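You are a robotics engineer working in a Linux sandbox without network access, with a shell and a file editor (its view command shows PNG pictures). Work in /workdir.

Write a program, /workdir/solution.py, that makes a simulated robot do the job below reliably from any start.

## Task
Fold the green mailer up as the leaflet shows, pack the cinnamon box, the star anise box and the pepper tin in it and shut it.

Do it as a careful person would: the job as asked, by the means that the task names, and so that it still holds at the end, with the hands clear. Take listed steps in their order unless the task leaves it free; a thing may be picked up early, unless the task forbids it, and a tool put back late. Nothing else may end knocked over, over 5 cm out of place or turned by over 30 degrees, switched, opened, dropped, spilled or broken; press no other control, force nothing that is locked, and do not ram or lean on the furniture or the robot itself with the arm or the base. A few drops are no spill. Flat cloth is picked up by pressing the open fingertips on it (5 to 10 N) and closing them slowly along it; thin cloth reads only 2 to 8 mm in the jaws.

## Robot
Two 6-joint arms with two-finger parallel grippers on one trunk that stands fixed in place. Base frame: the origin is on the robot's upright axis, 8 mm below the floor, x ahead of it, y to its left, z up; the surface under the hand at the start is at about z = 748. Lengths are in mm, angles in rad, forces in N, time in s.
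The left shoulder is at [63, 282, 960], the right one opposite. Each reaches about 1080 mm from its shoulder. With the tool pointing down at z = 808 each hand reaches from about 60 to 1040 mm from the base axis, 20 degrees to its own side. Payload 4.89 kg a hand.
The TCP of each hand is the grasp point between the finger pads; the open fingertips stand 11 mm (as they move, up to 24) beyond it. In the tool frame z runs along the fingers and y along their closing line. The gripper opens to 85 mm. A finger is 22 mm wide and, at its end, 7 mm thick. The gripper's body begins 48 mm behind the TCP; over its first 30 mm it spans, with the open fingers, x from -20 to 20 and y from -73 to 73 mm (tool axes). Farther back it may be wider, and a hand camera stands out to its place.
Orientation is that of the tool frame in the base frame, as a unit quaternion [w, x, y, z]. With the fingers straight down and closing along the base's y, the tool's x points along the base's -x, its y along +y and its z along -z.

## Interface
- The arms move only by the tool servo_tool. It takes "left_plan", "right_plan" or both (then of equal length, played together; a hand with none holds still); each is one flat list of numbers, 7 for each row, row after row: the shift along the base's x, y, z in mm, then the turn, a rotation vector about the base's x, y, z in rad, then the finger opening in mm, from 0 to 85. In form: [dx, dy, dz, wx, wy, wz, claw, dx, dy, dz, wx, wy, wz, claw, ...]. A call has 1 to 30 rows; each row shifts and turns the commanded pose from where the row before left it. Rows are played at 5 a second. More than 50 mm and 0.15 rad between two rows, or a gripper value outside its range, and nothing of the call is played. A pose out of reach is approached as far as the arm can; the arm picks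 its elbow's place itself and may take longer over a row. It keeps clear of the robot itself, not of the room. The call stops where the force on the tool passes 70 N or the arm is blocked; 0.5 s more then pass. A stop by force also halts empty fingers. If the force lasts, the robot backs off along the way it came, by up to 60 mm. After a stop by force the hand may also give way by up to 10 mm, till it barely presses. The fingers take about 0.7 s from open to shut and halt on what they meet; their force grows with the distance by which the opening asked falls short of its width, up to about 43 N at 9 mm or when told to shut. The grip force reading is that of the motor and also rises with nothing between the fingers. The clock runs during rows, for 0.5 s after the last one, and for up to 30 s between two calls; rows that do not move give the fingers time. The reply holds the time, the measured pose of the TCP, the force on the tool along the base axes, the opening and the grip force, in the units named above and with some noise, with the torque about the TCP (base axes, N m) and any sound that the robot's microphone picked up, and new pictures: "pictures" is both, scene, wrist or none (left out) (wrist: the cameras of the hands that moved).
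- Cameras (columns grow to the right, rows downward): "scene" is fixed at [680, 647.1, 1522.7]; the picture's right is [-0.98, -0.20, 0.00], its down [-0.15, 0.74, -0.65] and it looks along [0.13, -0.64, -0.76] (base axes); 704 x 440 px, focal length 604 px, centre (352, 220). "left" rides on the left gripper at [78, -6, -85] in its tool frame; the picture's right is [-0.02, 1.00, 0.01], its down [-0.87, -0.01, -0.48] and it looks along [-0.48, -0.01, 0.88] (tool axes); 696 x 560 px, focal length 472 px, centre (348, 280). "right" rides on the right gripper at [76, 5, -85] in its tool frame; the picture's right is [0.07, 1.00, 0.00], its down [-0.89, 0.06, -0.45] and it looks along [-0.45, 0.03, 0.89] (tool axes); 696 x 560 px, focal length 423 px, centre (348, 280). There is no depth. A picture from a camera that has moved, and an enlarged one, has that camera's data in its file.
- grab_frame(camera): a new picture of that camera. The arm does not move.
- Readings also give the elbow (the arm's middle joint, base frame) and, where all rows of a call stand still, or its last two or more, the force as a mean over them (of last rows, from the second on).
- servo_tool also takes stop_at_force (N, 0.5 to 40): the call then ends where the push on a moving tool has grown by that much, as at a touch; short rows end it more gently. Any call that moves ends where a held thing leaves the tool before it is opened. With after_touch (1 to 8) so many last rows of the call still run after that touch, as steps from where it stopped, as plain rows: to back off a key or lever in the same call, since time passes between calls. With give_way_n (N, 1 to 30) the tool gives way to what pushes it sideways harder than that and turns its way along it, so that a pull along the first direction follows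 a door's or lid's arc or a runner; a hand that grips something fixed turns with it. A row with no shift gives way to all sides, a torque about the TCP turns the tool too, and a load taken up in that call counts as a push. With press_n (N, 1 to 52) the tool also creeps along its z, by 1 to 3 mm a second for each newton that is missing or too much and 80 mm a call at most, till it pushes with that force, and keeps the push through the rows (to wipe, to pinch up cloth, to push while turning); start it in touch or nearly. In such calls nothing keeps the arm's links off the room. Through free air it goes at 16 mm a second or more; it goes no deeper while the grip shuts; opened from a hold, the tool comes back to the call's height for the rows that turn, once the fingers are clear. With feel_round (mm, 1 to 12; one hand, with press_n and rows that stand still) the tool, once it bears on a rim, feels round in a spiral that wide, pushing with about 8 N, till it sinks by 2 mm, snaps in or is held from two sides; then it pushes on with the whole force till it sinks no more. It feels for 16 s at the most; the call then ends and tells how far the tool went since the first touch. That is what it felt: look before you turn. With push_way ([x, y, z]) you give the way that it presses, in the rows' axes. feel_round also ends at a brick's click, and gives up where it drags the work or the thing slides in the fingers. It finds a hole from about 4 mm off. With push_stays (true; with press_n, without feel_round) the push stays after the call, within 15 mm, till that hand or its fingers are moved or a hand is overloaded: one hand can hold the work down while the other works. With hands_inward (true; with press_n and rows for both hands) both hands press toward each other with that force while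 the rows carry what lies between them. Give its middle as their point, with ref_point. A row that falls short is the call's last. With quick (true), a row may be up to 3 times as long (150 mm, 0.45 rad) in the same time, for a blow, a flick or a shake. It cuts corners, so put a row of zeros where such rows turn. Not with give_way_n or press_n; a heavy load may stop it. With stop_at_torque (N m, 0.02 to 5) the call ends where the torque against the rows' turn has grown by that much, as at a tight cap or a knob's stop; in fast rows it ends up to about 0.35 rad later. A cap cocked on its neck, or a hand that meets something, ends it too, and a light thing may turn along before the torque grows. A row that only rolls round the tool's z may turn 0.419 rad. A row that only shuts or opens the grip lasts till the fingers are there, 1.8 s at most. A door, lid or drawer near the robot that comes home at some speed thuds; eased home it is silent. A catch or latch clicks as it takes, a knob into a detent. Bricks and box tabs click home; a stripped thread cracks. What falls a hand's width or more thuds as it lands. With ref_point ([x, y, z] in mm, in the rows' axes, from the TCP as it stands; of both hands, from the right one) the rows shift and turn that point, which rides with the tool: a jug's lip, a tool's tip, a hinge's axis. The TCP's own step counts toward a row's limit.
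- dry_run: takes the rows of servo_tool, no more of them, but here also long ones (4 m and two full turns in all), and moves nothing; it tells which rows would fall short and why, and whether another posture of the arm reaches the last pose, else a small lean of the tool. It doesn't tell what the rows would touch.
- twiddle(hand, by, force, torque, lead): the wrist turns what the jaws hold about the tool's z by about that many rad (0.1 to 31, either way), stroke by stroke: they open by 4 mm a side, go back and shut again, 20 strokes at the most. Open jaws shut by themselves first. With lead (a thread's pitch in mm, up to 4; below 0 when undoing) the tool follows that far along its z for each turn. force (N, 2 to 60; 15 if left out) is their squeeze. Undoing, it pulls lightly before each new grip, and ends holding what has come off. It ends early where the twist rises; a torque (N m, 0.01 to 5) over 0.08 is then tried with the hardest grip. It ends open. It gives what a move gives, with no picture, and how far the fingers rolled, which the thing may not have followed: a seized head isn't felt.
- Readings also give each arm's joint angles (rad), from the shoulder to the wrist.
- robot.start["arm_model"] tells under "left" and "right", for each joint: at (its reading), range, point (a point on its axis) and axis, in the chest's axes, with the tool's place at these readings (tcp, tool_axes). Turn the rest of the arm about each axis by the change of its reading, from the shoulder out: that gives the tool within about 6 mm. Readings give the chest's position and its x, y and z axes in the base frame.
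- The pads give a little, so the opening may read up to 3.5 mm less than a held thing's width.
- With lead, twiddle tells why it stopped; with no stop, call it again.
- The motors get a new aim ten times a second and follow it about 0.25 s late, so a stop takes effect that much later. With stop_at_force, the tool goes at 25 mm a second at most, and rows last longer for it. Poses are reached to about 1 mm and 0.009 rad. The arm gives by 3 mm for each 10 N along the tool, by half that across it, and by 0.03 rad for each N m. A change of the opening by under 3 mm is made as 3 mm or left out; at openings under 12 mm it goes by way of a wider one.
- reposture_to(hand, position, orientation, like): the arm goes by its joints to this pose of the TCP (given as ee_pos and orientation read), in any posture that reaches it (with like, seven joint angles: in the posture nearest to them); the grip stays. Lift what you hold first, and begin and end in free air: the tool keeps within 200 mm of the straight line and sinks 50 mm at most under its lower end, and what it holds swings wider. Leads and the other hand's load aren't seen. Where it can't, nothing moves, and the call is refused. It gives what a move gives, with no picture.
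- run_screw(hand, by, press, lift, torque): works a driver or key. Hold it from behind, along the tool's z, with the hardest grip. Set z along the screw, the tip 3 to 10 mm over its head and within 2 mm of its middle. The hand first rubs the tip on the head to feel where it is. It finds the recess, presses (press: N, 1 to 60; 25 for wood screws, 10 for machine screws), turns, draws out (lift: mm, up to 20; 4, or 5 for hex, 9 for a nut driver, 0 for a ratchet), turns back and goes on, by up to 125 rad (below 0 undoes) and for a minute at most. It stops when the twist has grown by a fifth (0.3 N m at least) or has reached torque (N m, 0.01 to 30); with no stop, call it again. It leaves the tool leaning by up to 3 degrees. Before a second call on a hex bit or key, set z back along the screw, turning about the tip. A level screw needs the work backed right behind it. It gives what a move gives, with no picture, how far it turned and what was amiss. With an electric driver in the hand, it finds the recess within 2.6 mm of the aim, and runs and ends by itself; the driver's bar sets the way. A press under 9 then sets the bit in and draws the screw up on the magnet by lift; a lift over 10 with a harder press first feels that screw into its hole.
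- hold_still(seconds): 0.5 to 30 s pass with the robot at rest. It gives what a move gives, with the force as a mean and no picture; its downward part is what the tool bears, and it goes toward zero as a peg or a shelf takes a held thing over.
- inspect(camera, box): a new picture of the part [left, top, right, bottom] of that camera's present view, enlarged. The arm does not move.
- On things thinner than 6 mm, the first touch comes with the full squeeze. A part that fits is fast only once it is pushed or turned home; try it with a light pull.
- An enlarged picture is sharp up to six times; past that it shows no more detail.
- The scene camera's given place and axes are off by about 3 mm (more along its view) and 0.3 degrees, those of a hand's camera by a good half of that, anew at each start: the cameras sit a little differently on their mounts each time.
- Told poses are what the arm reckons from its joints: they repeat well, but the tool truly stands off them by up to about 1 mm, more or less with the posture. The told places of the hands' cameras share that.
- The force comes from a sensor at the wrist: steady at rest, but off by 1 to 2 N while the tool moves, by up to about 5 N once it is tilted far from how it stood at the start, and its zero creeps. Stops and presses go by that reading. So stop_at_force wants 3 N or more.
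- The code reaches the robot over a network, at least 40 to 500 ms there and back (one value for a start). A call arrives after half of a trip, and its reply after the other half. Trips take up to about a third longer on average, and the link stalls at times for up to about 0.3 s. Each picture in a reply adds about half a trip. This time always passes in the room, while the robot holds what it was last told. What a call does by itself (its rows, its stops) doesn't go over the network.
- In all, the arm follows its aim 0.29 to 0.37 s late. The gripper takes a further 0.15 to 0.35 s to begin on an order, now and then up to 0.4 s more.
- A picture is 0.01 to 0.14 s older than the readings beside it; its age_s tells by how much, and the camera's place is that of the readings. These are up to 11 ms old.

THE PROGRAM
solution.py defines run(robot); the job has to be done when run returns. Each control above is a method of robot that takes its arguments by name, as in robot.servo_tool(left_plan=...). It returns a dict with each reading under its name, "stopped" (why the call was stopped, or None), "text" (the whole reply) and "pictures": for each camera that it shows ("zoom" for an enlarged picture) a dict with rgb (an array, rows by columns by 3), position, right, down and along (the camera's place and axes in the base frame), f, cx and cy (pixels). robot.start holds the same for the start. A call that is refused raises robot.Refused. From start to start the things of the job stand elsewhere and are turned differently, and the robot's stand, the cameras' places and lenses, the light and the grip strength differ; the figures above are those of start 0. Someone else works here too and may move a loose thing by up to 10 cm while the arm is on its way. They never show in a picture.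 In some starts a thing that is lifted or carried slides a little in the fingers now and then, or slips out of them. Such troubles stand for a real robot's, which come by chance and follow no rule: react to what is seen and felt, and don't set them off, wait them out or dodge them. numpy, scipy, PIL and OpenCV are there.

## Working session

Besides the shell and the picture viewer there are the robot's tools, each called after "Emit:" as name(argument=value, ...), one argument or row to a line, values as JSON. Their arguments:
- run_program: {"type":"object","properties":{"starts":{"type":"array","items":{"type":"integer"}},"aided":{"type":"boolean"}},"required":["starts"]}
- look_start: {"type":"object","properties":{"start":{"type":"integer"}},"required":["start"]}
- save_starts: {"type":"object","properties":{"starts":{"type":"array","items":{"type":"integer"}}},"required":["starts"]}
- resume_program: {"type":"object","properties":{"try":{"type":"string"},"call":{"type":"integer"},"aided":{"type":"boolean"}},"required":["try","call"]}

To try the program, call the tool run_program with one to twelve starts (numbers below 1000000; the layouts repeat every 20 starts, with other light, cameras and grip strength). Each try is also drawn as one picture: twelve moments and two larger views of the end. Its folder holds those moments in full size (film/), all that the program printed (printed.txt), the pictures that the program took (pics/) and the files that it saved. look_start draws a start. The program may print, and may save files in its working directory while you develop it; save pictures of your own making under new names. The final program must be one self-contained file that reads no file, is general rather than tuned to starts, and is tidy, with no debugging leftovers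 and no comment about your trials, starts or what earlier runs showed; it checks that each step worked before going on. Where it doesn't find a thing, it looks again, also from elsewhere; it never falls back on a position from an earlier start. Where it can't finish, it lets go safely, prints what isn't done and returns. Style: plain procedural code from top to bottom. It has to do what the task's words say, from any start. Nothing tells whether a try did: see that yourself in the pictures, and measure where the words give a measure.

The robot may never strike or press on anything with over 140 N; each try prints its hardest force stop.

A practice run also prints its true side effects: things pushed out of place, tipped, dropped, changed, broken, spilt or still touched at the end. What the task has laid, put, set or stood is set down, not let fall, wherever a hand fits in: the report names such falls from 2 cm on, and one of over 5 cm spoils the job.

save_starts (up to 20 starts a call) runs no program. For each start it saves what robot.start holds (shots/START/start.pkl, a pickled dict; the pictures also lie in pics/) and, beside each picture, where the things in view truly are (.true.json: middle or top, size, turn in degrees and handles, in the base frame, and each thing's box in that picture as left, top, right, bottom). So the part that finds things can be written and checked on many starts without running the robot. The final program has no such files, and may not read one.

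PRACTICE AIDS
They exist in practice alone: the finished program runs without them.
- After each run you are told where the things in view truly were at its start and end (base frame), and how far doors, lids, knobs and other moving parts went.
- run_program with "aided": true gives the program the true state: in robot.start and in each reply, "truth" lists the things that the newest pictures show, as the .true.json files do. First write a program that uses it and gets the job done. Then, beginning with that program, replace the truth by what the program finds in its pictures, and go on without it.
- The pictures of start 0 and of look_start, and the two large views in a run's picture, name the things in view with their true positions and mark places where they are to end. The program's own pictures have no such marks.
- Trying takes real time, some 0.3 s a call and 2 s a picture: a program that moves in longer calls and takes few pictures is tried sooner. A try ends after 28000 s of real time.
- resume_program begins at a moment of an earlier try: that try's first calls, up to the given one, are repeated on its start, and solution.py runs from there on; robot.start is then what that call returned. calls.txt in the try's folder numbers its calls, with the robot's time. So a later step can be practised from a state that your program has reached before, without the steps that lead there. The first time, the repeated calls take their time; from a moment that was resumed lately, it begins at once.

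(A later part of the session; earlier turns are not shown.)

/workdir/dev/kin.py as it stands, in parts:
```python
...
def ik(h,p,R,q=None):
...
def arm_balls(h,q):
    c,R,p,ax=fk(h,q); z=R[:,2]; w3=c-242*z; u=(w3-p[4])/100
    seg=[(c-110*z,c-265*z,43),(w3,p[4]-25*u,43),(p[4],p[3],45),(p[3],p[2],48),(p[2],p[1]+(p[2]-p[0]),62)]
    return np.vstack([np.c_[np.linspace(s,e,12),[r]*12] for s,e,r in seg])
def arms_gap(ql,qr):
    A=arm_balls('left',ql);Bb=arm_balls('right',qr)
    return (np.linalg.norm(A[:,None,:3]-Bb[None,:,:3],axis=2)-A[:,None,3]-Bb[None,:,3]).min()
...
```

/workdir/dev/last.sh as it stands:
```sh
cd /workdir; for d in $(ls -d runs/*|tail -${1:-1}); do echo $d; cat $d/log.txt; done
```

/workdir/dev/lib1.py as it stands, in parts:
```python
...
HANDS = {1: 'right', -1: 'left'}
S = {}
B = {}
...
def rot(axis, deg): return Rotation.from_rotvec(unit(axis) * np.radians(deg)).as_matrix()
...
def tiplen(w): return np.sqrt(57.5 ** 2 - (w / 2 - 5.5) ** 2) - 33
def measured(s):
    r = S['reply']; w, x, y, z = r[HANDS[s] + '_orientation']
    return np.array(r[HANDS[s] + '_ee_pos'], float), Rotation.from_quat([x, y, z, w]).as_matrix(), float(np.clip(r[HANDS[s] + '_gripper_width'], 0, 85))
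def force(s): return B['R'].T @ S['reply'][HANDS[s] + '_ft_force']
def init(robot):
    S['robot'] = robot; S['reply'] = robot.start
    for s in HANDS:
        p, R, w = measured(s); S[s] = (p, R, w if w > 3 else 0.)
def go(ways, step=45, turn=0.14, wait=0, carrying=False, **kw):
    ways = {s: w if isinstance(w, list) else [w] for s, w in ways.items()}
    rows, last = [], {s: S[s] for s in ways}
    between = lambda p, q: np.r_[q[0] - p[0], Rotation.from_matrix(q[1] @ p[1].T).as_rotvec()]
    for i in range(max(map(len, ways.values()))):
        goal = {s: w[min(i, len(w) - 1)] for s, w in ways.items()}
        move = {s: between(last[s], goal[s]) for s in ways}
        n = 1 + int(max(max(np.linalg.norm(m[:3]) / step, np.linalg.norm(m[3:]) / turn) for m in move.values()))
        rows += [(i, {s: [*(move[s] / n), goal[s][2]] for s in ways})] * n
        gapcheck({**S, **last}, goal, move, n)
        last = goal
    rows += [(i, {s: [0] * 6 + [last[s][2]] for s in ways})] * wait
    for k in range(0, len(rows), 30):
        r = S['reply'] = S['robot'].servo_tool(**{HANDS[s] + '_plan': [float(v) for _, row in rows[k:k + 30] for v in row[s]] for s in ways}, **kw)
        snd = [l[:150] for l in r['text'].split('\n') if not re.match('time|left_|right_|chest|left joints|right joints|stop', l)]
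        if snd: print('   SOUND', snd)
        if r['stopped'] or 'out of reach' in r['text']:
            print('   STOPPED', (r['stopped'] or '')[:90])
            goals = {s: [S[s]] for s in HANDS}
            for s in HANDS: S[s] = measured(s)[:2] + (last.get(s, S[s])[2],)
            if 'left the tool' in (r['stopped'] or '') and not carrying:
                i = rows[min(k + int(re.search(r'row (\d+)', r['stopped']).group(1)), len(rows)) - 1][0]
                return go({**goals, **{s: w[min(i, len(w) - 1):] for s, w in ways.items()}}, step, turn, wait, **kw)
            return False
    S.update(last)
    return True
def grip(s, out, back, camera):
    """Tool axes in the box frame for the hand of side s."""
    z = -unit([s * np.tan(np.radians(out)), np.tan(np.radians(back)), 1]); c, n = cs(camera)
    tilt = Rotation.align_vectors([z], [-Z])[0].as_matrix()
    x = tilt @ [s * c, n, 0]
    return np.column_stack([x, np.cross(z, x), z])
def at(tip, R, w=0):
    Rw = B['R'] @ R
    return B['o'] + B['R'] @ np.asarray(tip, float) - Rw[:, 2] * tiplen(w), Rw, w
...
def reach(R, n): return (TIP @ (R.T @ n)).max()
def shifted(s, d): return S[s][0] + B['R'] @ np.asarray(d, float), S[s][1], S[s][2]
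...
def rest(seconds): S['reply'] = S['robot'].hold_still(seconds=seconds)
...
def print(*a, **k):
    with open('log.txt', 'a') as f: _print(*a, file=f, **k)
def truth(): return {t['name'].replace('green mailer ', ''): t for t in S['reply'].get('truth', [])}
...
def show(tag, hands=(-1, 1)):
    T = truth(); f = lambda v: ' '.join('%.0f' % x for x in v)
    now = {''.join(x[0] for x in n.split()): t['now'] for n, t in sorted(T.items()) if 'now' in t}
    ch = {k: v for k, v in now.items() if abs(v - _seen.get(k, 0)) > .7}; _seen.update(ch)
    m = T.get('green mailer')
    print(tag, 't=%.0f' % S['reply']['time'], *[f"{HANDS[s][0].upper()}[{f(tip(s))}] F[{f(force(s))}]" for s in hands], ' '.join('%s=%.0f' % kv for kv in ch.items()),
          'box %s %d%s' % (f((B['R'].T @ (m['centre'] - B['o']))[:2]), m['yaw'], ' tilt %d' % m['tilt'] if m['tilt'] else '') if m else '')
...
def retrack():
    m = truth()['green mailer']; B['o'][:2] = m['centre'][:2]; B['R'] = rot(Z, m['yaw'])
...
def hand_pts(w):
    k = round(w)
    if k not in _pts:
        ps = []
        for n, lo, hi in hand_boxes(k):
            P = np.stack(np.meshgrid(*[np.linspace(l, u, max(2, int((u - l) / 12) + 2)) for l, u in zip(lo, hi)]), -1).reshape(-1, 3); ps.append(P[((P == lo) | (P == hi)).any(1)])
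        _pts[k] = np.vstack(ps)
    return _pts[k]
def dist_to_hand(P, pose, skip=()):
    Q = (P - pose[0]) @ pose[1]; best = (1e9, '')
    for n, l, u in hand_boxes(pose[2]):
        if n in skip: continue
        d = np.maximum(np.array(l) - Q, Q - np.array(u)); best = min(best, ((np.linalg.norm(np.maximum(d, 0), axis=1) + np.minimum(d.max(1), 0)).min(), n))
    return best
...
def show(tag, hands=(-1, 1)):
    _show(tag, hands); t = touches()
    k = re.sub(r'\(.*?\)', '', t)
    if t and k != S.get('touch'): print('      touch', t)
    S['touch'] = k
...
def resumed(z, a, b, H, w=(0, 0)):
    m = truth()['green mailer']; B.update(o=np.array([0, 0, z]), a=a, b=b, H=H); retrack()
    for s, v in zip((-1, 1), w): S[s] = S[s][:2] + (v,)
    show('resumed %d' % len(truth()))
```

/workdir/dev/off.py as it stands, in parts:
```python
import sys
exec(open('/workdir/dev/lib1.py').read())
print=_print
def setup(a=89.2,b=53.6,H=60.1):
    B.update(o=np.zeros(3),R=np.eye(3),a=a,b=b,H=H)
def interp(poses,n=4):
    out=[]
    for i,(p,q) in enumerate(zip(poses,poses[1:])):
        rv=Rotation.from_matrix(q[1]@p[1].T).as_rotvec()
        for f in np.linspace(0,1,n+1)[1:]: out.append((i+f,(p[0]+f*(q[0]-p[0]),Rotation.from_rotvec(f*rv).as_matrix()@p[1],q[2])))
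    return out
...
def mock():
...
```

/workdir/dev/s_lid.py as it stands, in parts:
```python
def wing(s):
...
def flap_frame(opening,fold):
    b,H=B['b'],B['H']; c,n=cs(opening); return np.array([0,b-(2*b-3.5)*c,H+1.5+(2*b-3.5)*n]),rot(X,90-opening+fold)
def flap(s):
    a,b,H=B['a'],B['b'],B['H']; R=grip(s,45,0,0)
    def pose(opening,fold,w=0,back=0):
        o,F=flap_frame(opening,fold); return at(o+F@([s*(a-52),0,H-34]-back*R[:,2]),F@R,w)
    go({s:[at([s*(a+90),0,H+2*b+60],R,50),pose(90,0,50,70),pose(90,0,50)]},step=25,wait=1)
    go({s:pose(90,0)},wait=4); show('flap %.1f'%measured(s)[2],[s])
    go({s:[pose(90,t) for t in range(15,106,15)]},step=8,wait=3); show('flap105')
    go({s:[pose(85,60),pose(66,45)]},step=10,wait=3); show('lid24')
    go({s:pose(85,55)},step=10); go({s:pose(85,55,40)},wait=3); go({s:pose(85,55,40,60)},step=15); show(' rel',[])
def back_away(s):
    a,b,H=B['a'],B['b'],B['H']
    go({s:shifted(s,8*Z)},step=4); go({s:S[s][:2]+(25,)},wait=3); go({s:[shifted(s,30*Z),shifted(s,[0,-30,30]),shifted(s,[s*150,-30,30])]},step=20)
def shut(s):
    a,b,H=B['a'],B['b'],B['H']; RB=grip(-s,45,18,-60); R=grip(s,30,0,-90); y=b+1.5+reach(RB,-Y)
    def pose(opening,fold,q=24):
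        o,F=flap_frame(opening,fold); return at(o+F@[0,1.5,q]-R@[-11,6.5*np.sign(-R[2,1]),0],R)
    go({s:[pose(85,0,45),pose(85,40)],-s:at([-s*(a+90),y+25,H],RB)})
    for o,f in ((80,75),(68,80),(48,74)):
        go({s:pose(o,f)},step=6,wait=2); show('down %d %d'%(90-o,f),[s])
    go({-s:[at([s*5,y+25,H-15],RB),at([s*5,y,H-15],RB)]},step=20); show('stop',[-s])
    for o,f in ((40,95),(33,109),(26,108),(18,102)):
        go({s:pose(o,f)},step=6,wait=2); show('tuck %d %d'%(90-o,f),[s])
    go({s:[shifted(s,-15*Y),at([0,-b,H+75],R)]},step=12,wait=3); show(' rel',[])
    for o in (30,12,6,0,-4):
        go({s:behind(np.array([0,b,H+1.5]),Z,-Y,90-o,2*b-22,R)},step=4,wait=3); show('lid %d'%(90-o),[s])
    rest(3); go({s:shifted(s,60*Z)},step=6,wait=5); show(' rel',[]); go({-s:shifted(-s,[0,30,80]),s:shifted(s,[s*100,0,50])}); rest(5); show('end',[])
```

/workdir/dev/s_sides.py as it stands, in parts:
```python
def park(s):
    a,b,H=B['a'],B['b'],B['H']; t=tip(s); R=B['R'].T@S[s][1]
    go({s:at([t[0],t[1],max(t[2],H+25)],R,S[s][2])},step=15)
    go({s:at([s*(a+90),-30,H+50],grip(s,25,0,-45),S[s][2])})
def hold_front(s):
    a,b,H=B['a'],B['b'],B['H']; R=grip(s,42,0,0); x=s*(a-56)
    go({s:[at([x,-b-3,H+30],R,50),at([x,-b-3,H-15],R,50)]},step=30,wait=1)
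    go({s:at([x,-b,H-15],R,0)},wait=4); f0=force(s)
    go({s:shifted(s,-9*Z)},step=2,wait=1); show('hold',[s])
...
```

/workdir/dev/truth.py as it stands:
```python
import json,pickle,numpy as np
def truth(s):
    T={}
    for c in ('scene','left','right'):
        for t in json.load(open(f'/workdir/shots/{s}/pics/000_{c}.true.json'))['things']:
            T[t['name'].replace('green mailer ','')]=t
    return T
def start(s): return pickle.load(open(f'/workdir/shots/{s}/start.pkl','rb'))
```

```bash
cd /workdir && python3 dev/mont.py 2 1 runs/002_start9/pics/00[1-4]_zoom.png; cat dev/mont.py
```

```text
import sys,glob
from PIL import Image, ImageDraw
def mont(fs,out,cols=3,sc=1.0):
    ims=[Image.open(f).convert('RGB') for f in fs]
    ims=[i.resize((int(i.width*sc),int(i.height*sc)),Image.LANCZOS) for i in ims]
    w=max(i.width for i in ims);h=max(i.height for i in ims)
    W=Image.new('RGB',(w*min(cols,len(ims)),h*((len(ims)+cols-1)//cols)))
    d=ImageDraw.Draw(W)
    for k,i in enumerate(ims):
        W.paste(i,((k%cols)*w,(k//cols)*h)); d.text(((k%cols)*w+3,(k//cols)*h+3),fs[k].split('/')[-1][:-4],fill=(255,255,0))
    W.save(out)
if __name__=='__main__':
    mont(sys.argv[3:],'/workdir/dev/v.png',int(sys.argv[1]),float(sys.argv[2]))
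```

View /workdir/dev/v.png

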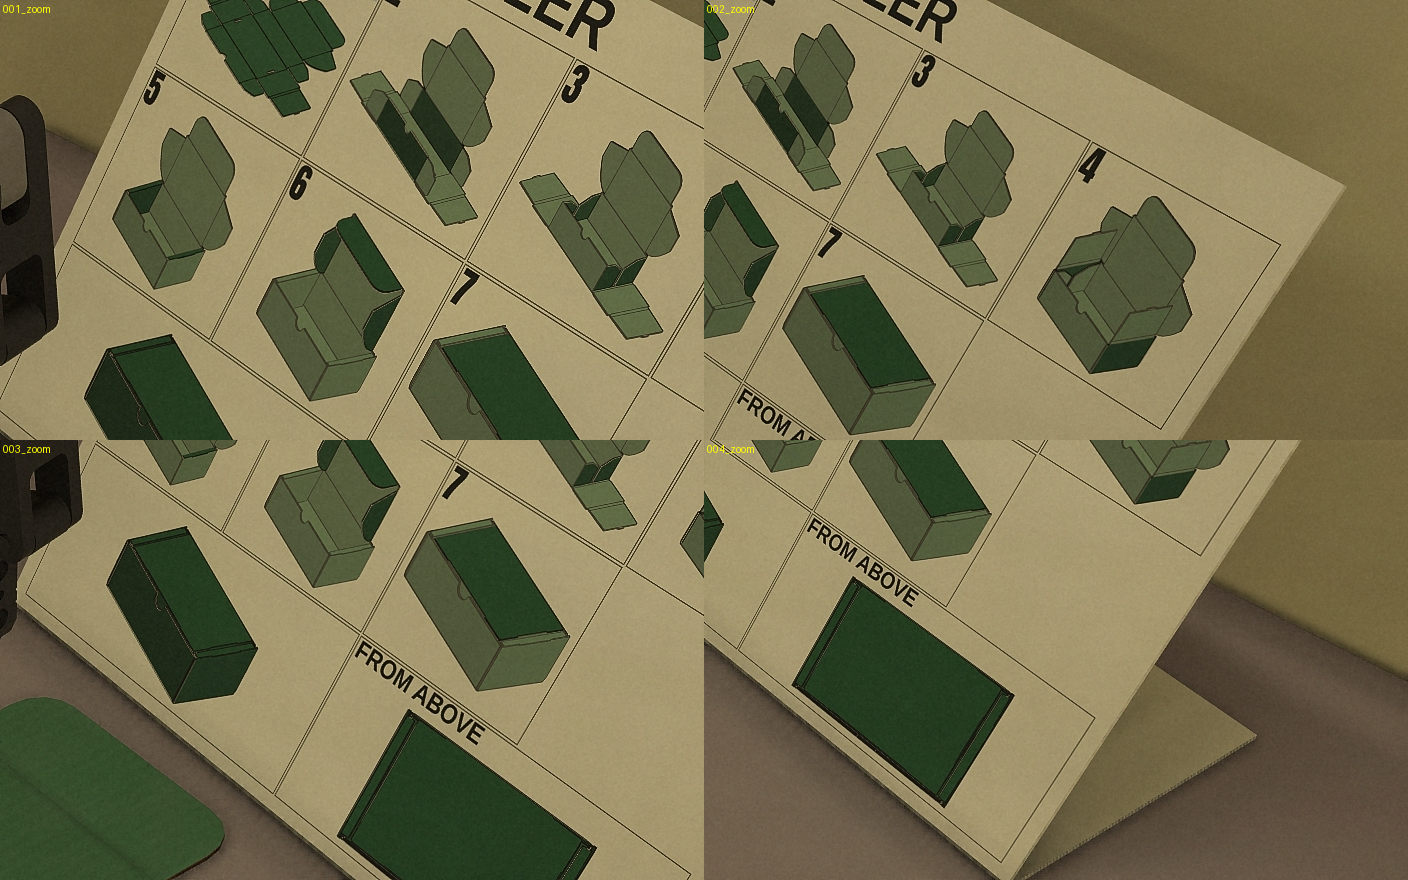

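```bash
cd /workdir && cat > dev/armcheck.py <<'EOF'
import importlib.util
spec=importlib.util.spec_from_file_location('kin','/workdir/dev/kin.py'); kin=importlib.util.module_from_spec(spec); spec.loader.exec_module(kin)
def armcheck(L,verbose=True):
    """L from mock(); reports IK failures, low arms, arm-arm and hand-hand gaps per labelled stage"""
    q={1:None,-1:None}; out=[]; cur=dict(low=1e9,arms=1e9,hands=1e9,fail=0,q4=0,q6=0,q5=180)
    for e in L:
        if isinstance(e,str):
            out.append((e,cur)); cur=dict(low=1e9,arms=1e9,hands=1e9,fail=0,q4=0,q6=0,q5=180); continue
        s,P,other=e
        if q[-s] is None: q[-s]=kin.ik(HANDS[-s],other[0],other[1])[0]
        if q[s] is None: q[s]=kin.ik(HANDS[s],P[0][0],P[0][1])[0]
        for k,p in interp(P,2):
            q[s],ok=kin.ik(HANDS[s],p[0],p[1],q[s]); cur['fail']+=not ok
            A=kin.arm_balls(HANDS[s],q[s]); cur['low']=min(cur['low'],(A[:,2]-A[:,3]).min()-B['o'][2])
            cur['arms']=min(cur['arms'],kin.arms_gap(q[-1],q[1])); cur['hands']=min(cur['hands'],dist_to_hand(hand_pts(p[2])@p[1].T+p[0],other)[0])
            d=np.degrees(q[s]); cur['q4']=max(cur['q4'],d[3]); cur['q6']=max(cur['q6'],abs(d[5])); cur['q5']=min(cur['q5'],d[4],180-d[4])
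    for n,c in out:
        if verbose or c['fail'] or c['low']<30 or c['arms']<10 or c['hands']<10 or c['q5']<12: print('%-14s'%n,' '.join('%s=%.0f'%kv for kv in c.items()))
    return out
EOF
cat > dev/s_pack.py <<'EOF'
def pack_item(name,end):
    a,b,H=B['a'],B['b'],B['H']; t=S['items'][name]; c=np.array(t['centre']); length,width,height=t['size']
    s=1 if c[1]<B['o'][1] else -1
    yaw=-90 if 'tin' in name else (t['yaw']-90+180)%180-180
    Ri=rot(Z,yaw); lean=grip(s,0,-22 if end else -5,-90); R=Ri@lean; off=0 if end else 15-length/2
    go({-s:at([-s*(a+190),-50,160],grip(-s,20,0,-45))}); retrack()
    p=np.array([c[0],c[1],B['o'][2]+7])+off*Ri[:,1]; w=width-3
    pose=lambda z,w:(p+z*Z-R[:,2]*tiplen(width),R,w)
    go({s:[at([s*(a+170),-30,130],B['R'].T@R,w),at([s*(a+170),60,130],B['R'].T@R,w),pose(110,width+24),pose(30,width+24)]}); go({s:pose(0,width+24)},step=8,wait=1)
    go({s:pose(0,w)},wait=4); show('grasp %.1f of %.1f, %.0f N'%(measured(s)[2],width,S['reply'][HANDS[s]+'_grasp_force']),[s])
    T=rot(Y,-end*22); edge=np.array([end*(a-(17 if 'tin' in name else 20)-width),min(b-5-length/2,4 if not end else 99)+off,3])
    q=edge+T@[end*width/2,0,7]; down=lambda z,x=0,y=0:at(q+[-end*x,y,z],T@lean,w)
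    go({s:[pose(40,w),at([s*(a+170),30,100],B['R'].T@R,w),at([s*(a+150),-40,120],lean,w),down(H+30,15,-20),down(H+10,15)]},step=30,carrying=True,wait=3); f0=force(s)
    go({s:down(8)},step=10); go({s:down(-1)},step=2,wait=2); show('down',[s])
    go({s:S[s][:2]+(width+3,)},wait=2); go({s:S[s][:2]+(width+9,)},wait=2); show('open',[s])
    go({s:[shifted(s,-25*(T@lean)[:,2]),shifted(s,-70*(T@lean)[:,2])]},step=8)
    park(s); show('end',[])
    for n,t in truth().items():
        if n in S['items']: print(n,B['R'].T@(t['centre']-B['o']),t['yaw'],t['tilt'],'aim',edge+[end*width/2,-off,0] if n==name else '')
def pack():
    for name,end in (('star anise box',1),('pepper tin',-1),('cinnamon box',0)):
        S['items'].update({n:t for n,t in truth().items() if n in S['items']}); pack_item(name,end)
EOF
python3 - <<'EOF'
import re
s=open('/workdir/dev/s_lid.py').read()
old=s[s.index("    go({s:[pose(90,t) for t in range(15,106,15)]}"):s.index("def back_away")]
new='''    go({s:[pose(90+.4*t,t) for t in range(20,101,20)]},step=8,wait=3); show('flap100'); rest(8)
    go({s:[pose(110,65),pose(85,55)]},step=10,wait=1); show('lid5')
    go({s:pose(85,55,40)},wait=3); go({s:pose(85,55,40,60)},step=15); show(' rel',[])
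def hold_middle(s):
    a,b,H=B['a'],B['b'],B['H']; R=grip(s,20,0,0)
    go({s:[at([s*(a+60),-b-40,H+60],R,30),at([0,-b-30,H+25],R,30),at([0,-b,H+15],R,30),at([0,-b,H-25],R,30)]},step=30,wait=1)
    go({s:at([0,-b,H-25],R,0)},wait=4); go({s:shifted(s,-6*Z)},step=2,wait=1); show('hold',[s])
'''
s=s.replace(old,new).replace("RB=grip(-s,45,18,-60)","RB=grip(-s,30,22,-45)")
open('/workdir/dev/s_lid.py','w').write(s)
s=open('/workdir/dev/lib1.py').read()
s=s.replace("right joints|stop'","right joints|stop|hardest'")
open('/workdir/dev/lib1.py','w').write(s)
EOF
cat > /tmp/t1.py <<'EOF'
exec(open('/workdir/dev/off.py').read()); exec(open('/workdir/dev/armcheck.py').read())
for f in ('s_walls','s_sides','s_lid'): exec(open(f'/workdir/dev/{f}.py').read())
import sys
for x in map(float,sys.argv[1:]):
    setup(); B.update(o=np.array([x,0,735.]),R=rot(Z,-90)); L=mock(); print('x',x)
    hold_front(-1); wing(1); flap(1); back_away(-1); hold_middle(1); wing(-1); back_away(1); shut(1)
    armcheck(L,len(sys.argv)==2)
EOF
python3 /tmp/t1.py 620; grep -n "mailer" runs/036_start9/printed.txt | head -3; head -3 runs/036_start9/log.txt; python3 -c "
import sys; sys.path.insert(0,'dev')
from truth import *
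print(truth(9)['green mailer'])"
```

```text
x 620.0
hold           low=93 arms=274 hands=182 fail=0 q4=160 q6=79 q5=49
wing90         low=126 arms=255 hands=141 fail=0 q4=138 q6=112 q5=25
wing140        low=126 arms=228 hands=113 fail=0 q4=143 q6=97 q5=25
wing172 0.0    low=128 arms=227 hands=115 fail=0 q4=143 q6=91 q5=25
 rel           low=126 arms=228 hands=113 fail=0 q4=143 q6=113 q5=25
flap 0.0       low=202 arms=226 hands=119 fail=0 q4=131 q6=106 q5=36
flap100        low=94 arms=186 hands=135 fail=0 q4=219 q6=86 q5=46
lid5           low=117 arms=184 hands=108 fail=0 q4=224 q6=85 q5=50
 rel           low=117 arms=183 hands=101 fail=0 q4=225 q6=88 q5=47
hold           low=97 arms=219 hands=136 fail=0 q4=177 q6=102 q5=48
wing90         low=126 arms=181 hands=82 fail=0 q4=137 q6=112 q5=25
wing140        low=126 arms=154 hands=60 fail=0 q4=143 q6=96 q5=25
wing172 0.0    low=128 arms=154 hands=62 fail=0 q4=143 q6=91 q5=25
 rel           low=126 arms=154 hands=60 fail=0 q4=143 q6=113 q5=25
down 10 75     low=116 arms=249 hands=148 fail=0 q4=148 q6=84 q5=46
down 22 80     low=231 arms=269 hands=185 fail=0 q4=136 q6=18 q5=61
down 42 74     low=206 arms=275 hands=199 fail=0 q4=141 q6=19 q5=61
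stop           low=112 arms=135 hands=81 fail=0 q4=106 q6=45 q5=58
tuck 50 95     low=186 arms=130 hands=83 fail=0 q4=144 q6=19 q5=61
tuck 57 109    low=172 arms=125 hands=79 fail=0 q4=146 q6=19 q5=61
tuck 64 108    low=160 arms=125 hands=78 fail=0 q4=148 q6=19 q5=61
tuck 72 102    low=146 arms=125 hands=74 fail=0 q4=150 q6=19 q5=61
 rel           low=146 arms=132 hands=80 fail=0 q4=152 q6=20 q5=61
lid 60         low=186 arms=107 hands=50 fail=0 q4=141 q6=18 q5=61
lid 78         low=159 arms=107 hands=52 fail=0 q4=146 q6=18 q5=61
lid 84         low=150 arms=107 hands=54 fail=0 q4=147 q6=18 q5=61
lid 90         low=140 arms=106 hands=55 fail=0 q4=148 q6=18 q5=61
lid 94         low=134 arms=106 hands=55 fail=0 q4=149 q6=18 q5=61
 rel           low=164 arms=111 hands=58 fail=0 q4=145 q6=18 q5=61
end            low=152 arms=120 hands=71 fail=0 q4=136 q6=37 q5=58
resumed 16 t=430 L[-181 -30 110] F[-1 1 -0] R[178 -29 111] F[-0 -0 -2] bw=90 fw=90 liw=99 llw=1 low=90 lwt=80 riw=98 rlw=1 row=90 rwt=81 box 0 0 -100
grasp 38.7 of 39.0, 12 N t=442 L[-351 -44 7] F[-1 1 -1]  box 0 0 -100
[1.62, -0.14, -1.1]
{'name': 'green mailer', 'centre': [584.0, 18.0, 732.0], 'size': [178.0, 107.0, 3.0], 'yaw': -100.0, 'tilt': 0, 'foot_top_z': [730.0, 733.0], 'box': [403, 122, 631, 277]}
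```

```bash
cd /workdir && cat > dev/e12.py <<'EOF'
def run(robot):
    init(robot); resumed(729.7,89.2,53.6,60.1,(40,35))
    S['items']={'pepper tin':dict(centre=[618,-360,739],size=[46,46,18],yaw=90)}; S['items'].update({n:t for n,t in truth().items() if n.endswith('box')}); pack()
    retrack(); hold_front(-1); wing(1); flap(1); back_away(-1); retrack(); hold_middle(1); wing(-1); back_away(1); retrack(); show('ready')
EOF
cat dev/lib1.py dev/s_walls.py dev/s_sides.py dev/s_pack.py dev/s_lid.py dev/e12.py > solution.py
```

```text
(no output)
```

Emit:
resume_program(
  try="035_start9",
  call=146,
  aided=true,
)

```text
start 9: the program ran to its end; ended at 609 s after 67 calls; force stops 0; side effects: none; picture: runs/037_start9/film.png
truly, at the start (base frame, mm): green mailer middle [584.0, 18.0, 732.0], turned -100.0 degrees; cinnamon box middle [738.0, 213.0, 739.0], turned 139.0 degrees; green mailer inside top [589.0, 18.0, 733.0], turned -100.0 degrees; star anise box middle [603.0, 369.0, 739.0], turned 61.0 degrees; pepper tin middle [618.0, -360.0, 739.0], turned 90.0 degrees; green mailer left inner wall middle [618.0, 202.0, 732.0], turned to -0.0 degrees (shut 90.0, open 0.0); green mailer left wall top middle [612.0, 170.0, 732.0], turned to -0.0 degrees (shut 90.0, open 0.0); green mailer left outer wall middle [606.0, 136.0, 732.0], turned to -0.0 degrees (shut 90.0, open 0.0); green mailer left front ear middle [523.0, 141.0, 732.0], turned to -0.0 degrees (shut 90.0, open 0.0); green mailer left back ear middle [685.0, 111.0, 732.0], turned to 0.0 degrees (shut 90.0, open 0.0); green mailer right inner wall middle [551.0, -165.0, 732.0], turned to -0.0 degrees (shut 90.0, open 0.0); green mailer right wall top middle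 [557.0, -133.0, 732.0], turned to -0.0 degrees (shut 90.0, open 0.0); green mailer right outer wall middle [563.0, -100.0, 732.0], turned to -0.0 degrees (shut 90.0, open 0.0); green mailer right front ear middle [484.0, -74.0, 732.0], turned to -0.0 degrees (shut 90.0, open 0.0); green mailer right back ear middle [646.0, -104.0, 732.0], turned to 0.0 degrees (shut 90.0, open 0.0); green mailer front wall middle [502.0, 33.0, 732.0], turned to 0.0 degrees (shut 90.0, open 0.0)
truly, at the end (base frame, mm): green mailer middle [586.0, 16.0, 732.0], turned -100.0 degrees; cinnamon box middle [590.0, 14.0, 742.0], turned 170.0 degrees; pepper tin middle [619.0, 60.0, 742.0], turned 80.0 degrees; green mailer left lid wing middle [631.0, 83.0, 846.0], turned to 100.0 degrees (shut 90.0, open 0.0); green mailer right wall top middle [570.0, -69.0, 793.0], turned to 81.4 degrees (shut 90.0, open 0.0); green mailer left wall top middle [601.0, 100.0, 793.0], turned to 80.5 degrees (shut 90.0, open 0.0); green mailer right outer wall middle [570.0, -72.0, 762.0], turned to 89.6 degrees (shut 90.0, open 0.0); green mailer right inner wall middle [571.0, -65.0, 764.0], turned to 97.9 degrees (shut 90.0, open 0.0); green mailer left outer wall middle [602.0, 104.0, 762.0], turned to 89.6 degrees (shut 90.0, open 0.0); green mailer left inner wall middle [600.0, 97.0, 764.0], turned to 98.7 degrees (shut 90.0, open 0.0); green mailer right lid wing middle [605.0, -63.0, 846.0], turned to 99.7 degrees (shut 90.0, open 0.0); green mailer front wall middle [533.0, 25.0, 762.0], turned to 89.6 degrees (shut 90.0, open 0.0); green mailer lid middle [640.0, 6.0, 845.0], turned to -2.8 degrees (shut 90.0, open 0.0); green mailer tuck flap middle [620.0, 10.0, 913.0], turned to 55.2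 degrees (shut 90.0, open 0.0); green mailer back wall middle [638.0, 6.0, 762.0], turned to 90.8 degrees (shut 90.0, open 0.0); mailer leaflet middle [955.0, -123.0, 863.0], turned -103.0 degrees
truly, parts that move: green mailer left inner wall turns from 90 (shut) to 0 (open) degrees: -0 at the start, -0 to 98.9 on the way, 98.7 at the end; green mailer left wall top turns from 90 (shut) to 0 (open) degrees: -0 at the start, -0 to 80.5 on the way, 80.5 at the end; green mailer left outer wall turns from 90 (shut) to 0 (open) degrees: -0 at the start, -0 to 89.6 on the way, 89.6 at the end; green mailer left front ear turns from 90 (shut) to 0 (open) degrees: -0 at the start, -0 to -0 on the way, -0 at the end; green mailer left back ear turns from 90 (shut) to 0 (open) degrees: 0 at the start, 0 to 0 on the way, 0 at the end; green mailer right inner wall turns from 90 (shut) to 0 (open) degrees: -0 at the start, -0 to 98 on the way, 97.9 at the end; green mailer right wall top turns from 90 (shut) to 0 (open) degrees: -0 at the start, -0 to 81.4 on the way, 81.4 at the end; green mailer right outer wall turns from 90 (shut) to 0 (open) degrees: -0 at the start, -0 to 89.6 on the way, 89.6 at the end
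```

```bash
cd /workdir && sh dev/last.sh
```

```text
runs/037_start9
resumed 16 t=430 L[-181 -30 110] F[-1 1 -0] R[178 -29 111] F[-0 -0 -2] bw=90 fw=90 liw=99 llw=1 low=90 lwt=80 riw=98 rlw=1 row=90 rwt=81 box 0 0 -100
grasp 38.7 of 39.0, 12 N t=441 L[-351 -44 7] F[0 1 -0]  box 0 0 -100
down t=453 L[46 23 17] F[-0 2 2]  box 0 0 -100
open t=456 L[46 22 18] F[-0 2 2]  box -2 -0 -100
end t=462  box -3 -1 -100
cinnamon box [-184.3   89.4    9.3] 143.0 0 aim 
star anise box [46.5 24.4 12.3] -11.0 0 aim [49.7 23.1  3. ]
grasp 46.1 of 46.0, 18 N t=472 R[366 98 7] F[-0 -0 0]  box 0 0 -100
down t=482 R[-45 26 18] F[-1 -0 -0]  box 0 0 -100
open t=485 R[-44 25 19] F[1 0 1]  box 2 0 -100
end t=491  box 2 0 -100
cinnamon box [-181.4   89.9    9.3] 143.0 0 aim 
star anise box [51.6 24.3 12.3] -10.0 0 aim 
grasp 29.1 of 30.0, 8 N t=500 L[-192 71 7] F[-0 1 1]  box 0 0 -100
down t=510 L[-0 -18 10] F[-1 1 3]  box 0 0 -100
open t=514 L[0 -17 10] F[-1 2 0]  box 0 0 -100
end t=520  box 0 0 -100
cinnamon box [ 0.3  4.1 12.3] 170.0 0 aim [0. 4. 3.]
star anise box [49.6 24.  12.3] -10.0 0 aim 
hold t=526 L[-32 -53 45] F[0 -4 25] fw=91 box 0 0 -100
wing90 t=533 R[85 43 114] F[1 1 -4] bw=91 l=5 rlw=87 box 0 0 -100 tilt 1
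wing140 t=535 R[54 41 114] F[1 0 -4] bw=90 l=0 rlw=135 box 0 0 -100
wing172 7.0 t=540 R[50 52 114] F[1 1 -3] l=-1 rlw=172 box 0 0 -100
 rel t=544 rlw=100 box 0 0 -100
flap 2.9 t=550 R[37 53 192] F[-1 0 -1]  box 0 0 -100
flap100 t=554 L[-32 -52 45] F[-1 -1 23] R[38 99 158] F[-1 1 7] bw=88 l=-35 rlw=107 tf=98 box -0 1 -100
lid5 t=565 L[-32 -52 45] F[-1 -1 23] R[37 21 179] F[-2 0 1] bw=91 l=4 rlw=100 tf=55 box -0 1 -100
 rel t=569 l=-4 box -0 1 -100
hold t=584 R[0 -52 35] F[3 -2 12] fw=90 box -0 1 -100
wing90 t=591 L[-84 44 114] F[-5 2 0] fw=91 llw=90 l=5 box -0 1 -100 tilt 2
wing140 t=593 L[-53 42 115] F[-4 1 -0] fw=90 llw=133 l=-3 box -0 1 -100
wing172 7.0 t=598 L[-50 52 115] F[-6 3 0] llw=172 l=-2 box -0 1 -100 tilt 1
 rel t=602 llw=100 box -0 1 -100
ready t=609 L[-154 48 114] F[-2 1 1] R[151 -84 67] F[-0 0 -1]  box 0 0 -100
```

```bash
cd /workdir && ls runs | tail -2 && tail -3 runs/037_start9/calls.txt | cut -c1-150
cat > dev/e13.py <<'EOF'
def run(robot):
    init(robot); resumed(729.7,89.2,53.6,60.1,(56,25))
    go({-1:at([-220,40,140],grip(-1,30,0,-45)),1:at([150,-70,230],grip(1,30,0,-90))})
    shut(1)
    D=grip(1,0,-20,-90); go({1:at([0,-60,220],D,85)},pictures='both')
EOF
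cat dev/lib1.py dev/s_walls.py dev/s_sides.py dev/s_pack.py dev/s_lid.py dev/e13.py > solution.py
```

```text
036_start9
037_start9
211 603.5 s servo_tool
212 605.5 s servo_tool
213 608.8 s servo_tool
```

Emit:
resume_program(
  try="037_start9",
  call=213,
  aided=true,
)

```text
start 9: the program ran to its end; ended at 665 s after 21 calls; force stops 0; side effects: none; picture: runs/038_start9/film.png
truly, at the start (base frame, mm): green mailer middle [584.0, 18.0, 732.0], turned -100.0 degrees; cinnamon box middle [738.0, 213.0, 739.0], turned 139.0 degrees; green mailer inside top [589.0, 18.0, 733.0], turned -100.0 degrees; star anise box middle [603.0, 369.0, 739.0], turned 61.0 degrees; pepper tin middle [618.0, -360.0, 739.0], turned 90.0 degrees; green mailer left inner wall middle [618.0, 202.0, 732.0], turned to -0.0 degrees (shut 90.0, open 0.0); green mailer left wall top middle [612.0, 170.0, 732.0], turned to -0.0 degrees (shut 90.0, open 0.0); green mailer left outer wall middle [606.0, 136.0, 732.0], turned to -0.0 degrees (shut 90.0, open 0.0); green mailer left front ear middle [523.0, 141.0, 732.0], turned to -0.0 degrees (shut 90.0, open 0.0); green mailer left back ear middle [685.0, 111.0, 732.0], turned to 0.0 degrees (shut 90.0, open 0.0); green mailer right inner wall middle [551.0, -165.0, 732.0], turned to -0.0 degrees (shut 90.0, open 0.0); green mailer right wall top middle [557.0, -133.0, 732.0], turned to -0.0 degrees (shut 90.0, open 0.0); green mailer right outer wall middle [563.0, -100.0, 732.0], turned to -0.0 degrees (shut 90.0, open 0.0); green mailer right front ear middle [484.0, -74.0, 732.0], turned to -0.0 degrees (shut 90.0, open 0.0); green mailer right back ear middle [646.0, -104.0, 732.0], turned to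 0.0 degrees (shut 90.0, open 0.0); green mailer front wall middle [502.0, 33.0, 732.0], turned to 0.0 degrees (shut 90.0, open 0.0)
truly, at the end (base frame, mm): green mailer middle [592.0, -1.0, 732.0], turned -89.0 degrees; cinnamon box middle [597.0, -1.0, 742.0], turned -180.0 degrees; green mailer inside top [597.0, -1.0, 733.0], turned -89.0 degrees; star anise box middle [617.0, -51.0, 742.0], turned 0.0 degrees; pepper tin middle [619.0, 50.0, 742.0], turned 89.0 degrees; green mailer lid middle [620.0, -1.0, 837.0], turned to 31.6 degrees (shut 90.0, open 0.0); green mailer tuck flap middle [567.0, -1.0, 877.0], turned to 68.8 degrees (shut 90.0, open 0.0); green mailer back wall middle [647.0, 0.0, 762.0], turned to 89.2 degrees (shut 90.0, open 0.0); green mailer left lid wing middle [600.0, 73.0, 826.0], turned to 99.7 degrees (shut 90.0, open 0.0); green mailer right lid wing middle [602.0, -75.0, 826.0], turned to 99.5 degrees (shut 90.0, open 0.0); green mailer left wall top middle [591.0, 85.0, 793.0], turned to 80.5 degrees (shut 90.0, open 0.0); green mailer right wall top middle [593.0, -87.0, 793.0], turned to 81.4 degrees (shut 90.0, open 0.0); green mailer left inner wall middle [591.0, 81.0, 764.0], turned to 98.7 degrees (shut 90.0, open 0.0); green mailer right inner wall middle [593.0, -83.0, 764.0], turned to 97.9 degrees (shut 90.0, open 0.0); green mailer left outer wall middle [591.0, 88.0, 762.0], turned to 89.6 degrees (shut 90.0, open 0.0); green mailer right outer wall middle [593.0, -90.0, 762.0], turned to 89.6 degrees (shut 90.0, open 0.0)
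truly, parts that move: green mailer left inner wall turns from 90 (shut) to 0 (open) degrees: -0 at the start, -0 to 98.9 on the way, 98.7 at the end; green mailer left wall top turns from 90 (shut) to 0 (open) degrees: -0 at the start, -0 to 80.5 on the way, 80.5 at the end; green mailer left outer wall turns from 90 (shut) to 0 (open) degrees: -0 at the start, -0 to 89.6 on the way, 89.6 at the end; green mailer left front ear turns from 90 (shut) to 0 (open) degrees: -0 at the start, -0 to -0 on the way, -0 at the end; green mailer left back ear turns from 90 (shut) to 0 (open) degrees: 0 at the start, 0 to 0 on the way, 0 at the end; green mailer right inner wall turns from 90 (shut) to 0 (open) degrees: -0 at the start, -0 to 98 on the way, 97.9 at the end; green mailer right wall top turns from 90 (shut) to 0 (open) degrees: -0 at the start, -0 to 81.4 on the way, 81.4 at the end; green mailer right outer wall turns from 90 (shut) to 0 (open) degrees: -0 at the start, -0 to 89.6 on the way, 89.6 at the end
```

```bash
cd /workdir && sh dev/last.sh; ls runs/038*/pics
```

```text
runs/038_start9
resumed 16 t=609 L[-154 48 114] F[-2 1 1] R[151 -84 67] F[-0 0 -1] bw=91 fw=90 liw=99 llw=100 low=90 lwt=80 l=-3 riw=98 rlw=100 row=90 rwt=81 tf=55 box 0 0 -100
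down 10 75 t=616 R[-5 1 171] F[1 1 -0] l=8 tf=80 box 0 0 -100
down 22 80 t=618 R[-5 -20 158] F[1 0 2] l=19 tf=82 box 1 0 -100
down 42 74 t=621 R[-5 -49 133] F[0 0 1] l=37 tf=81 box 1 0 -100
stop t=624 L[4 67 46] F[-2 1 0]  box 1 0 -100
tuck 50 95 t=626 R[-5 -52 114] F[1 -2 1] l=45 tf=94 box 1 1 -100
tuck 57 109 t=628 R[-5 -53 99] F[0 -2 2] l=52 tf=104 box 1 2 -100
tuck 64 108 t=630 R[-5 -57 87] F[-0 -3 1] l=58 box 1 2 -100
tuck 72 102 t=632 R[-4 -60 73] F[-1 -1 -0]  box 1 2 -100
 rel t=635 l=30 tf=85 box 3 2 -99
lid 60 t=639 R[0 -23 119] F[1 -27 18] l=38 tf=115 box 2 0 -98 tilt 11
lid 78 t=642 R[1 -38 87] F[0 -28 7] l=55 box 2 4 -97 tilt 6
lid 84 t=644 R[1 -40 75] F[0 -27 4] l=59 box 2 8 -98 tilt 3
lid 90 t=646 R[2 -41 67] F[6 -30 8] bw=90 l=64 box 2 8 -96 tilt 3
lid 94 t=648 R[2 -41 65] F[5 -31 13] l=65 box 2 8 -96 tilt 2
      touch r:link-l(-6) r:link-tf(-6) r:link-rlw(-0)
 rel t=655 bw=89 l=27 box 3 1 -97
end t=662 l=32 tf=69 box 16 9 -89
286_right.json
286_right.png
286_scene.json
286_scene.png
```

```bash
cd /workdir && python3 - <<'EOF'
s=open('/workdir/dev/s_lid.py').read()
s=s[:s.index("def shut(s)")]+'''def shut(s):
    a,b,H=B['a'],B['b'],B['H']; R=grip(s,0,0,0)
    def on_flap(opening,fold,q): o,F=flap_frame(opening,fold); return o+F@[0,1.5,q]
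    def on_lid(opening,q): o,F=flap_frame(opening,0); return o+F@[0,1.5,-q]
    def lead(opening,fold,q=30): return at(on_flap(opening,fold,q)+29*Y,R,58)
    def straddle(opening,fold,q):
        p,r=on_flap(opening,fold,q),on_lid(opening,36); d=r-p
        return at((p+r)/2,grip(s,0,-np.degrees(np.arctan2(d[2],d[1])),0),np.linalg.norm(d))
    go({s:[lead(85,0,45),lead(85,40)]})
    for o,f in ((80,75),(68,82),(50,85)):
        go({s:lead(o,f)},step=6,wait=2); show('down %d %d'%(90-o,f),[s])
    for o,f,q in ((42,98,H-26),(36,112,H-24),(30,114,H-24),(23,109,H-29)):
        go({s:straddle(o,f,q)},step=5,wait=2); show('tuck %d %d w%.0f'%(90-o,f,S[s][2]),[s])
    for o in (19,12,6,0,-4):
        go({s:at(on_lid(o,36)-21*Y,R,42)},step=4,wait=3); show('lid %d'%(90-o),[s])
    rest(3); go({s:shifted(s,60*Z)},step=6,wait=5); show(' rel',[]); go({s:shifted(s,[s*100,0,50])}); rest(15); show('end',[])
'''
open('/workdir/dev/s_lid.py','w').write(s)
EOF
cat dev/lib1.py dev/s_walls.py dev/s_sides.py dev/s_pack.py dev/s_lid.py dev/e13.py > solution.py
```

```text
(no output)
```

Emit:
resume_program(
  try="037_start9",
  call=213,
  aided=true,
)

```text
start 9: the program ran to its end; ended at 671 s after 21 calls; force stops 0; side effects: none; picture: runs/039_start9/film.png
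truly, at the start (base frame, mm): green mailer middle [584.0, 18.0, 732.0], turned -100.0 degrees; cinnamon box middle [738.0, 213.0, 739.0], turned 139.0 degrees; green mailer inside top [589.0, 18.0, 733.0], turned -100.0 degrees; star anise box middle [603.0, 369.0, 739.0], turned 61.0 degrees; pepper tin middle [618.0, -360.0, 739.0], turned 90.0 degrees; green mailer left inner wall middle [618.0, 202.0, 732.0], turned to -0.0 degrees (shut 90.0, open 0.0); green mailer left wall top middle [612.0, 170.0, 732.0], turned to -0.0 degrees (shut 90.0, open 0.0); green mailer left outer wall middle [606.0, 136.0, 732.0], turned to -0.0 degrees (shut 90.0, open 0.0); green mailer left front ear middle [523.0, 141.0, 732.0], turned to -0.0 degrees (shut 90.0, open 0.0); green mailer left back ear middle [685.0, 111.0, 732.0], turned to 0.0 degrees (shut 90.0, open 0.0); green mailer right inner wall middle [551.0, -165.0, 732.0], turned to -0.0 degrees (shut 90.0, open 0.0); green mailer right wall top middle [557.0, -133.0, 732.0], turned to -0.0 degrees (shut 90.0, open 0.0); green mailer right outer wall middle [563.0, -100.0, 732.0], turned to -0.0 degrees (shut 90.0, open 0.0); green mailer right front ear middle [484.0, -74.0, 732.0], turned to -0.0 degrees (shut 90.0, open 0.0); green mailer right back ear middle [646.0, -104.0, 732.0], turned to 0.0 degrees (shut 90.0, open 0.0); green mailer front wall middle [502.0, 33.0, 732.0], turned to 0.0 degrees (shut 90.0, open 0.0)
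truly, at the end (base frame, mm): green mailer middle [588.0, 16.0, 732.0], turned -100.0 degrees; cinnamon box middle [591.0, 15.0, 742.0], turned 170.0 degrees; pepper tin middle [622.0, 62.0, 742.0], turned 80.0 degrees; green mailer tuck flap middle [535.0, 25.0, 850.0], turned to 57.4 degrees (shut 90.0, open 0.0); green mailer lid middle [600.0, 14.0, 825.0], turned to 49.8 degrees (shut 90.0, open 0.0); green mailer left wall top middle [603.0, 101.0, 793.0], turned to 80.5 degrees (shut 90.0, open 0.0); green mailer left lid wing middle [599.0, 89.0, 809.0], turned to 99.8 degrees (shut 90.0, open 0.0); green mailer right lid wing middle [573.0, -57.0, 808.0], turned to 99.6 degrees (shut 90.0, open 0.0); green mailer left outer wall middle [603.0, 104.0, 762.0], turned to 89.6 degrees (shut 90.0, open 0.0); green mailer front wall middle [535.0, 25.0, 762.0], turned to 90.4 degrees (shut 90.0, open 0.0); green mailer right wall top middle [573.0, -69.0, 793.0], turned to 81.4 degrees (shut 90.0, open 0.0); green mailer left inner wall middle [602.0, 97.0, 764.0], turned to 98.7 degrees (shut 90.0, open 0.0); green mailer right inner wall middle [574.0, -65.0, 764.0], turned to 97.9 degrees (shut 90.0, open 0.0); green mailer right outer wall middle [573.0, -72.0, 762.0], turned to 89.6 degrees (shut 90.0, open 0.0); green mailer back wall middle [640.0, 7.0, 762.0], turned to 91.1 degrees (shut 90.0, open 0.0)
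truly, parts that move: green mailer left inner wall turns from 90 (shut) to 0 (open) degrees: -0 at the start, -0 to 98.7 on the way, 98.7 at the end; green mailer left wall top turns from 90 (shut) to 0 (open) degrees: -0 at the start, -0 to 80.5 on the way, 80.5 at the end; green mailer left outer wall turns from 90 (shut) to 0 (open) degrees: -0 at the start, -0 to 89.6 on the way, 89.6 at the end; green mailer left front ear turns from 90 (shut) to 0 (open) degrees: -0 at the start, -0 to 89.5 on the way, 89.5 at the end; green mailer left back ear turns from 90 (shut) to 0 (open) degrees: 0 at the start, 0 to 89.5 on the way, 89.5 at the end; green mailer right inner wall turns from 90 (shut) to 0 (open) degrees: -0 at the start, -0 to 97.9 on the way, 97.9 at the end; green mailer right wall top turns from 90 (shut) to 0 (open) degrees: -0 at the start, -0 to 81.4 on the way, 81.4 at the end; green mailer right outer wall turns from 90 (shut) to 0 (open) degrees: -0 at the start, -0 to 89.6 on the way, 89.6 at the end
```

```bash
cd /workdir && sh dev/last.sh; ls runs/039*/pics
```

```text
runs/039_start9
resumed 16 t=609 L[-154 48 114] F[-2 1 1] R[151 -84 67] F[-0 0 -1] fw=90 lbe=90 lfe=90 liw=99 llw=100 low=90 lwt=80 rfe=90 riw=98 row=90 rwt=81 box 0 0 -100
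down 10 75 t=618 R[0 33 168] F[-1 -0 2] bw=91 l=7 tf=81 box 0 0 -100
down 22 82 t=620 R[0 13 152] F[-0 1 2] l=19 tf=87 box 0 0 -100
down 40 85 t=622 R[1 -10 125] F[1 -0 3] l=36 tf=89 box 0 0 -100
tuck 48 98 w48 t=625 R[0 -20 107] F[0 -1 4] l=49 tf=88 box 0 5 -100
   STOPPED stopped in row 4 (right hand): the held thing left the tool; the commanded pose is now the
tuck 54 112 w43 t=627 R[-0 -21 95] F[0 -1 2] l=60 tf=82 box 0 17 -100
tuck 60 114 w42 t=629 R[0 -23 88] F[-0 -1 1] l=66 tf=76 box 0 20 -100
tuck 67 109 w42 t=631 R[-0 -27 80] F[0 -0 1] l=71 tf=67 box -1 21 -100
lid 71 t=633 R[-0 -31 85] F[-0 0 1] l=74 tf=58 box -0 18 -100
lid 78 t=635 R[-0 -33 78] F[0 1 4] l=79 box -0 18 -100
lid 84 t=637 R[-0 -33 76] F[2 2 12] l=80 box -0 18 -100
lid 90 t=639 R[-0 -31 74] F[3 6 21] l=81 box -0 18 -100
lid 94 t=641 R[-1 -34 64] F[0 3 13] tf=74 box -2 5 -100 tilt 1
   STOPPED stopped in row 5 (right hand): the held thing left the tool; the commanded pose is now the
 rel t=650 fw=90 l=51 tf=57 box -0 2 -100
end t=667 l=50 box -0 2 -100
286_right.json
286_right.png
286_scene.json
286_scene.png
```

```bash
cd /workdir && python3 - <<'EOF'
s=open('/workdir/dev/s_lid.py').read()
s=s.replace("""    go({s:[lead(85,0,45),lead(85,40)]})
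""","""    RB=grip(-s,35,25,-45); y=b+1.5+reach(RB,-Y)
    go({s:[lead(90,10,50),lead(92,40,30),lead(92,60,28)],-s:at([-s*(a+90),y+25,H],RB)})
""").replace("""    for o,f,q in ((42,98""","""    go({-s:[at([s*5,y+25,H-15],RB),at([s*5,y,H-15],RB)]},step=20); show('stop',[-s])
    for o,f,q in ((42,98""")
open('/workdir/dev/s_lid.py','w').write(s)
EOF
python3 /tmp/t1.py 586 | tail -16
cat dev/lib1.py dev/s_walls.py dev/s_sides.py dev/s_pack.py dev/s_lid.py dev/e13.py > solution.py
```

```text
 rel           low=126 arms=154 hands=60 fail=0 q4=147 q6=114 q5=25
down 10 75     low=116 arms=212 hands=148 fail=0 q4=151 q6=84 q5=44
down 22 82     low=238 arms=218 hands=168 fail=0 q4=117 q6=64 q5=90
down 40 85     low=212 arms=219 hands=166 fail=0 q4=121 q6=63 q5=90
stop           low=105 arms=85 hands=18 fail=0 q4=108 q6=47 q5=53
tuck 48 98 w48 low=194 arms=90 hands=20 fail=0 q4=131 q6=62 q5=87
tuck 54 112 w43 low=176 arms=107 hands=30 fail=0 q4=153 q6=60 q5=79
tuck 60 114 w42 low=162 arms=125 hands=42 fail=0 q4=165 q6=59 q5=75
tuck 67 109 w42 low=156 arms=131 hands=46 fail=0 q4=164 q6=59 q5=76
lid 71         low=168 arms=89 hands=22 fail=0 q4=145 q6=62 q5=83
lid 78         low=167 arms=88 hands=22 fail=0 q4=128 q6=62 q5=90
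lid 84         low=160 arms=87 hands=22 fail=0 q4=129 q6=61 q5=90
lid 90         low=152 arms=85 hands=21 fail=0 q4=130 q6=61 q5=90
lid 94         low=148 arms=84 hands=21 fail=0 q4=131 q6=61 q5=90
 rel           low=178 arms=94 hands=27 fail=0 q4=127 q6=61 q5=90
end            low=233 arms=141 hands=76 fail=0 q4=122 q6=70 q5=90
```

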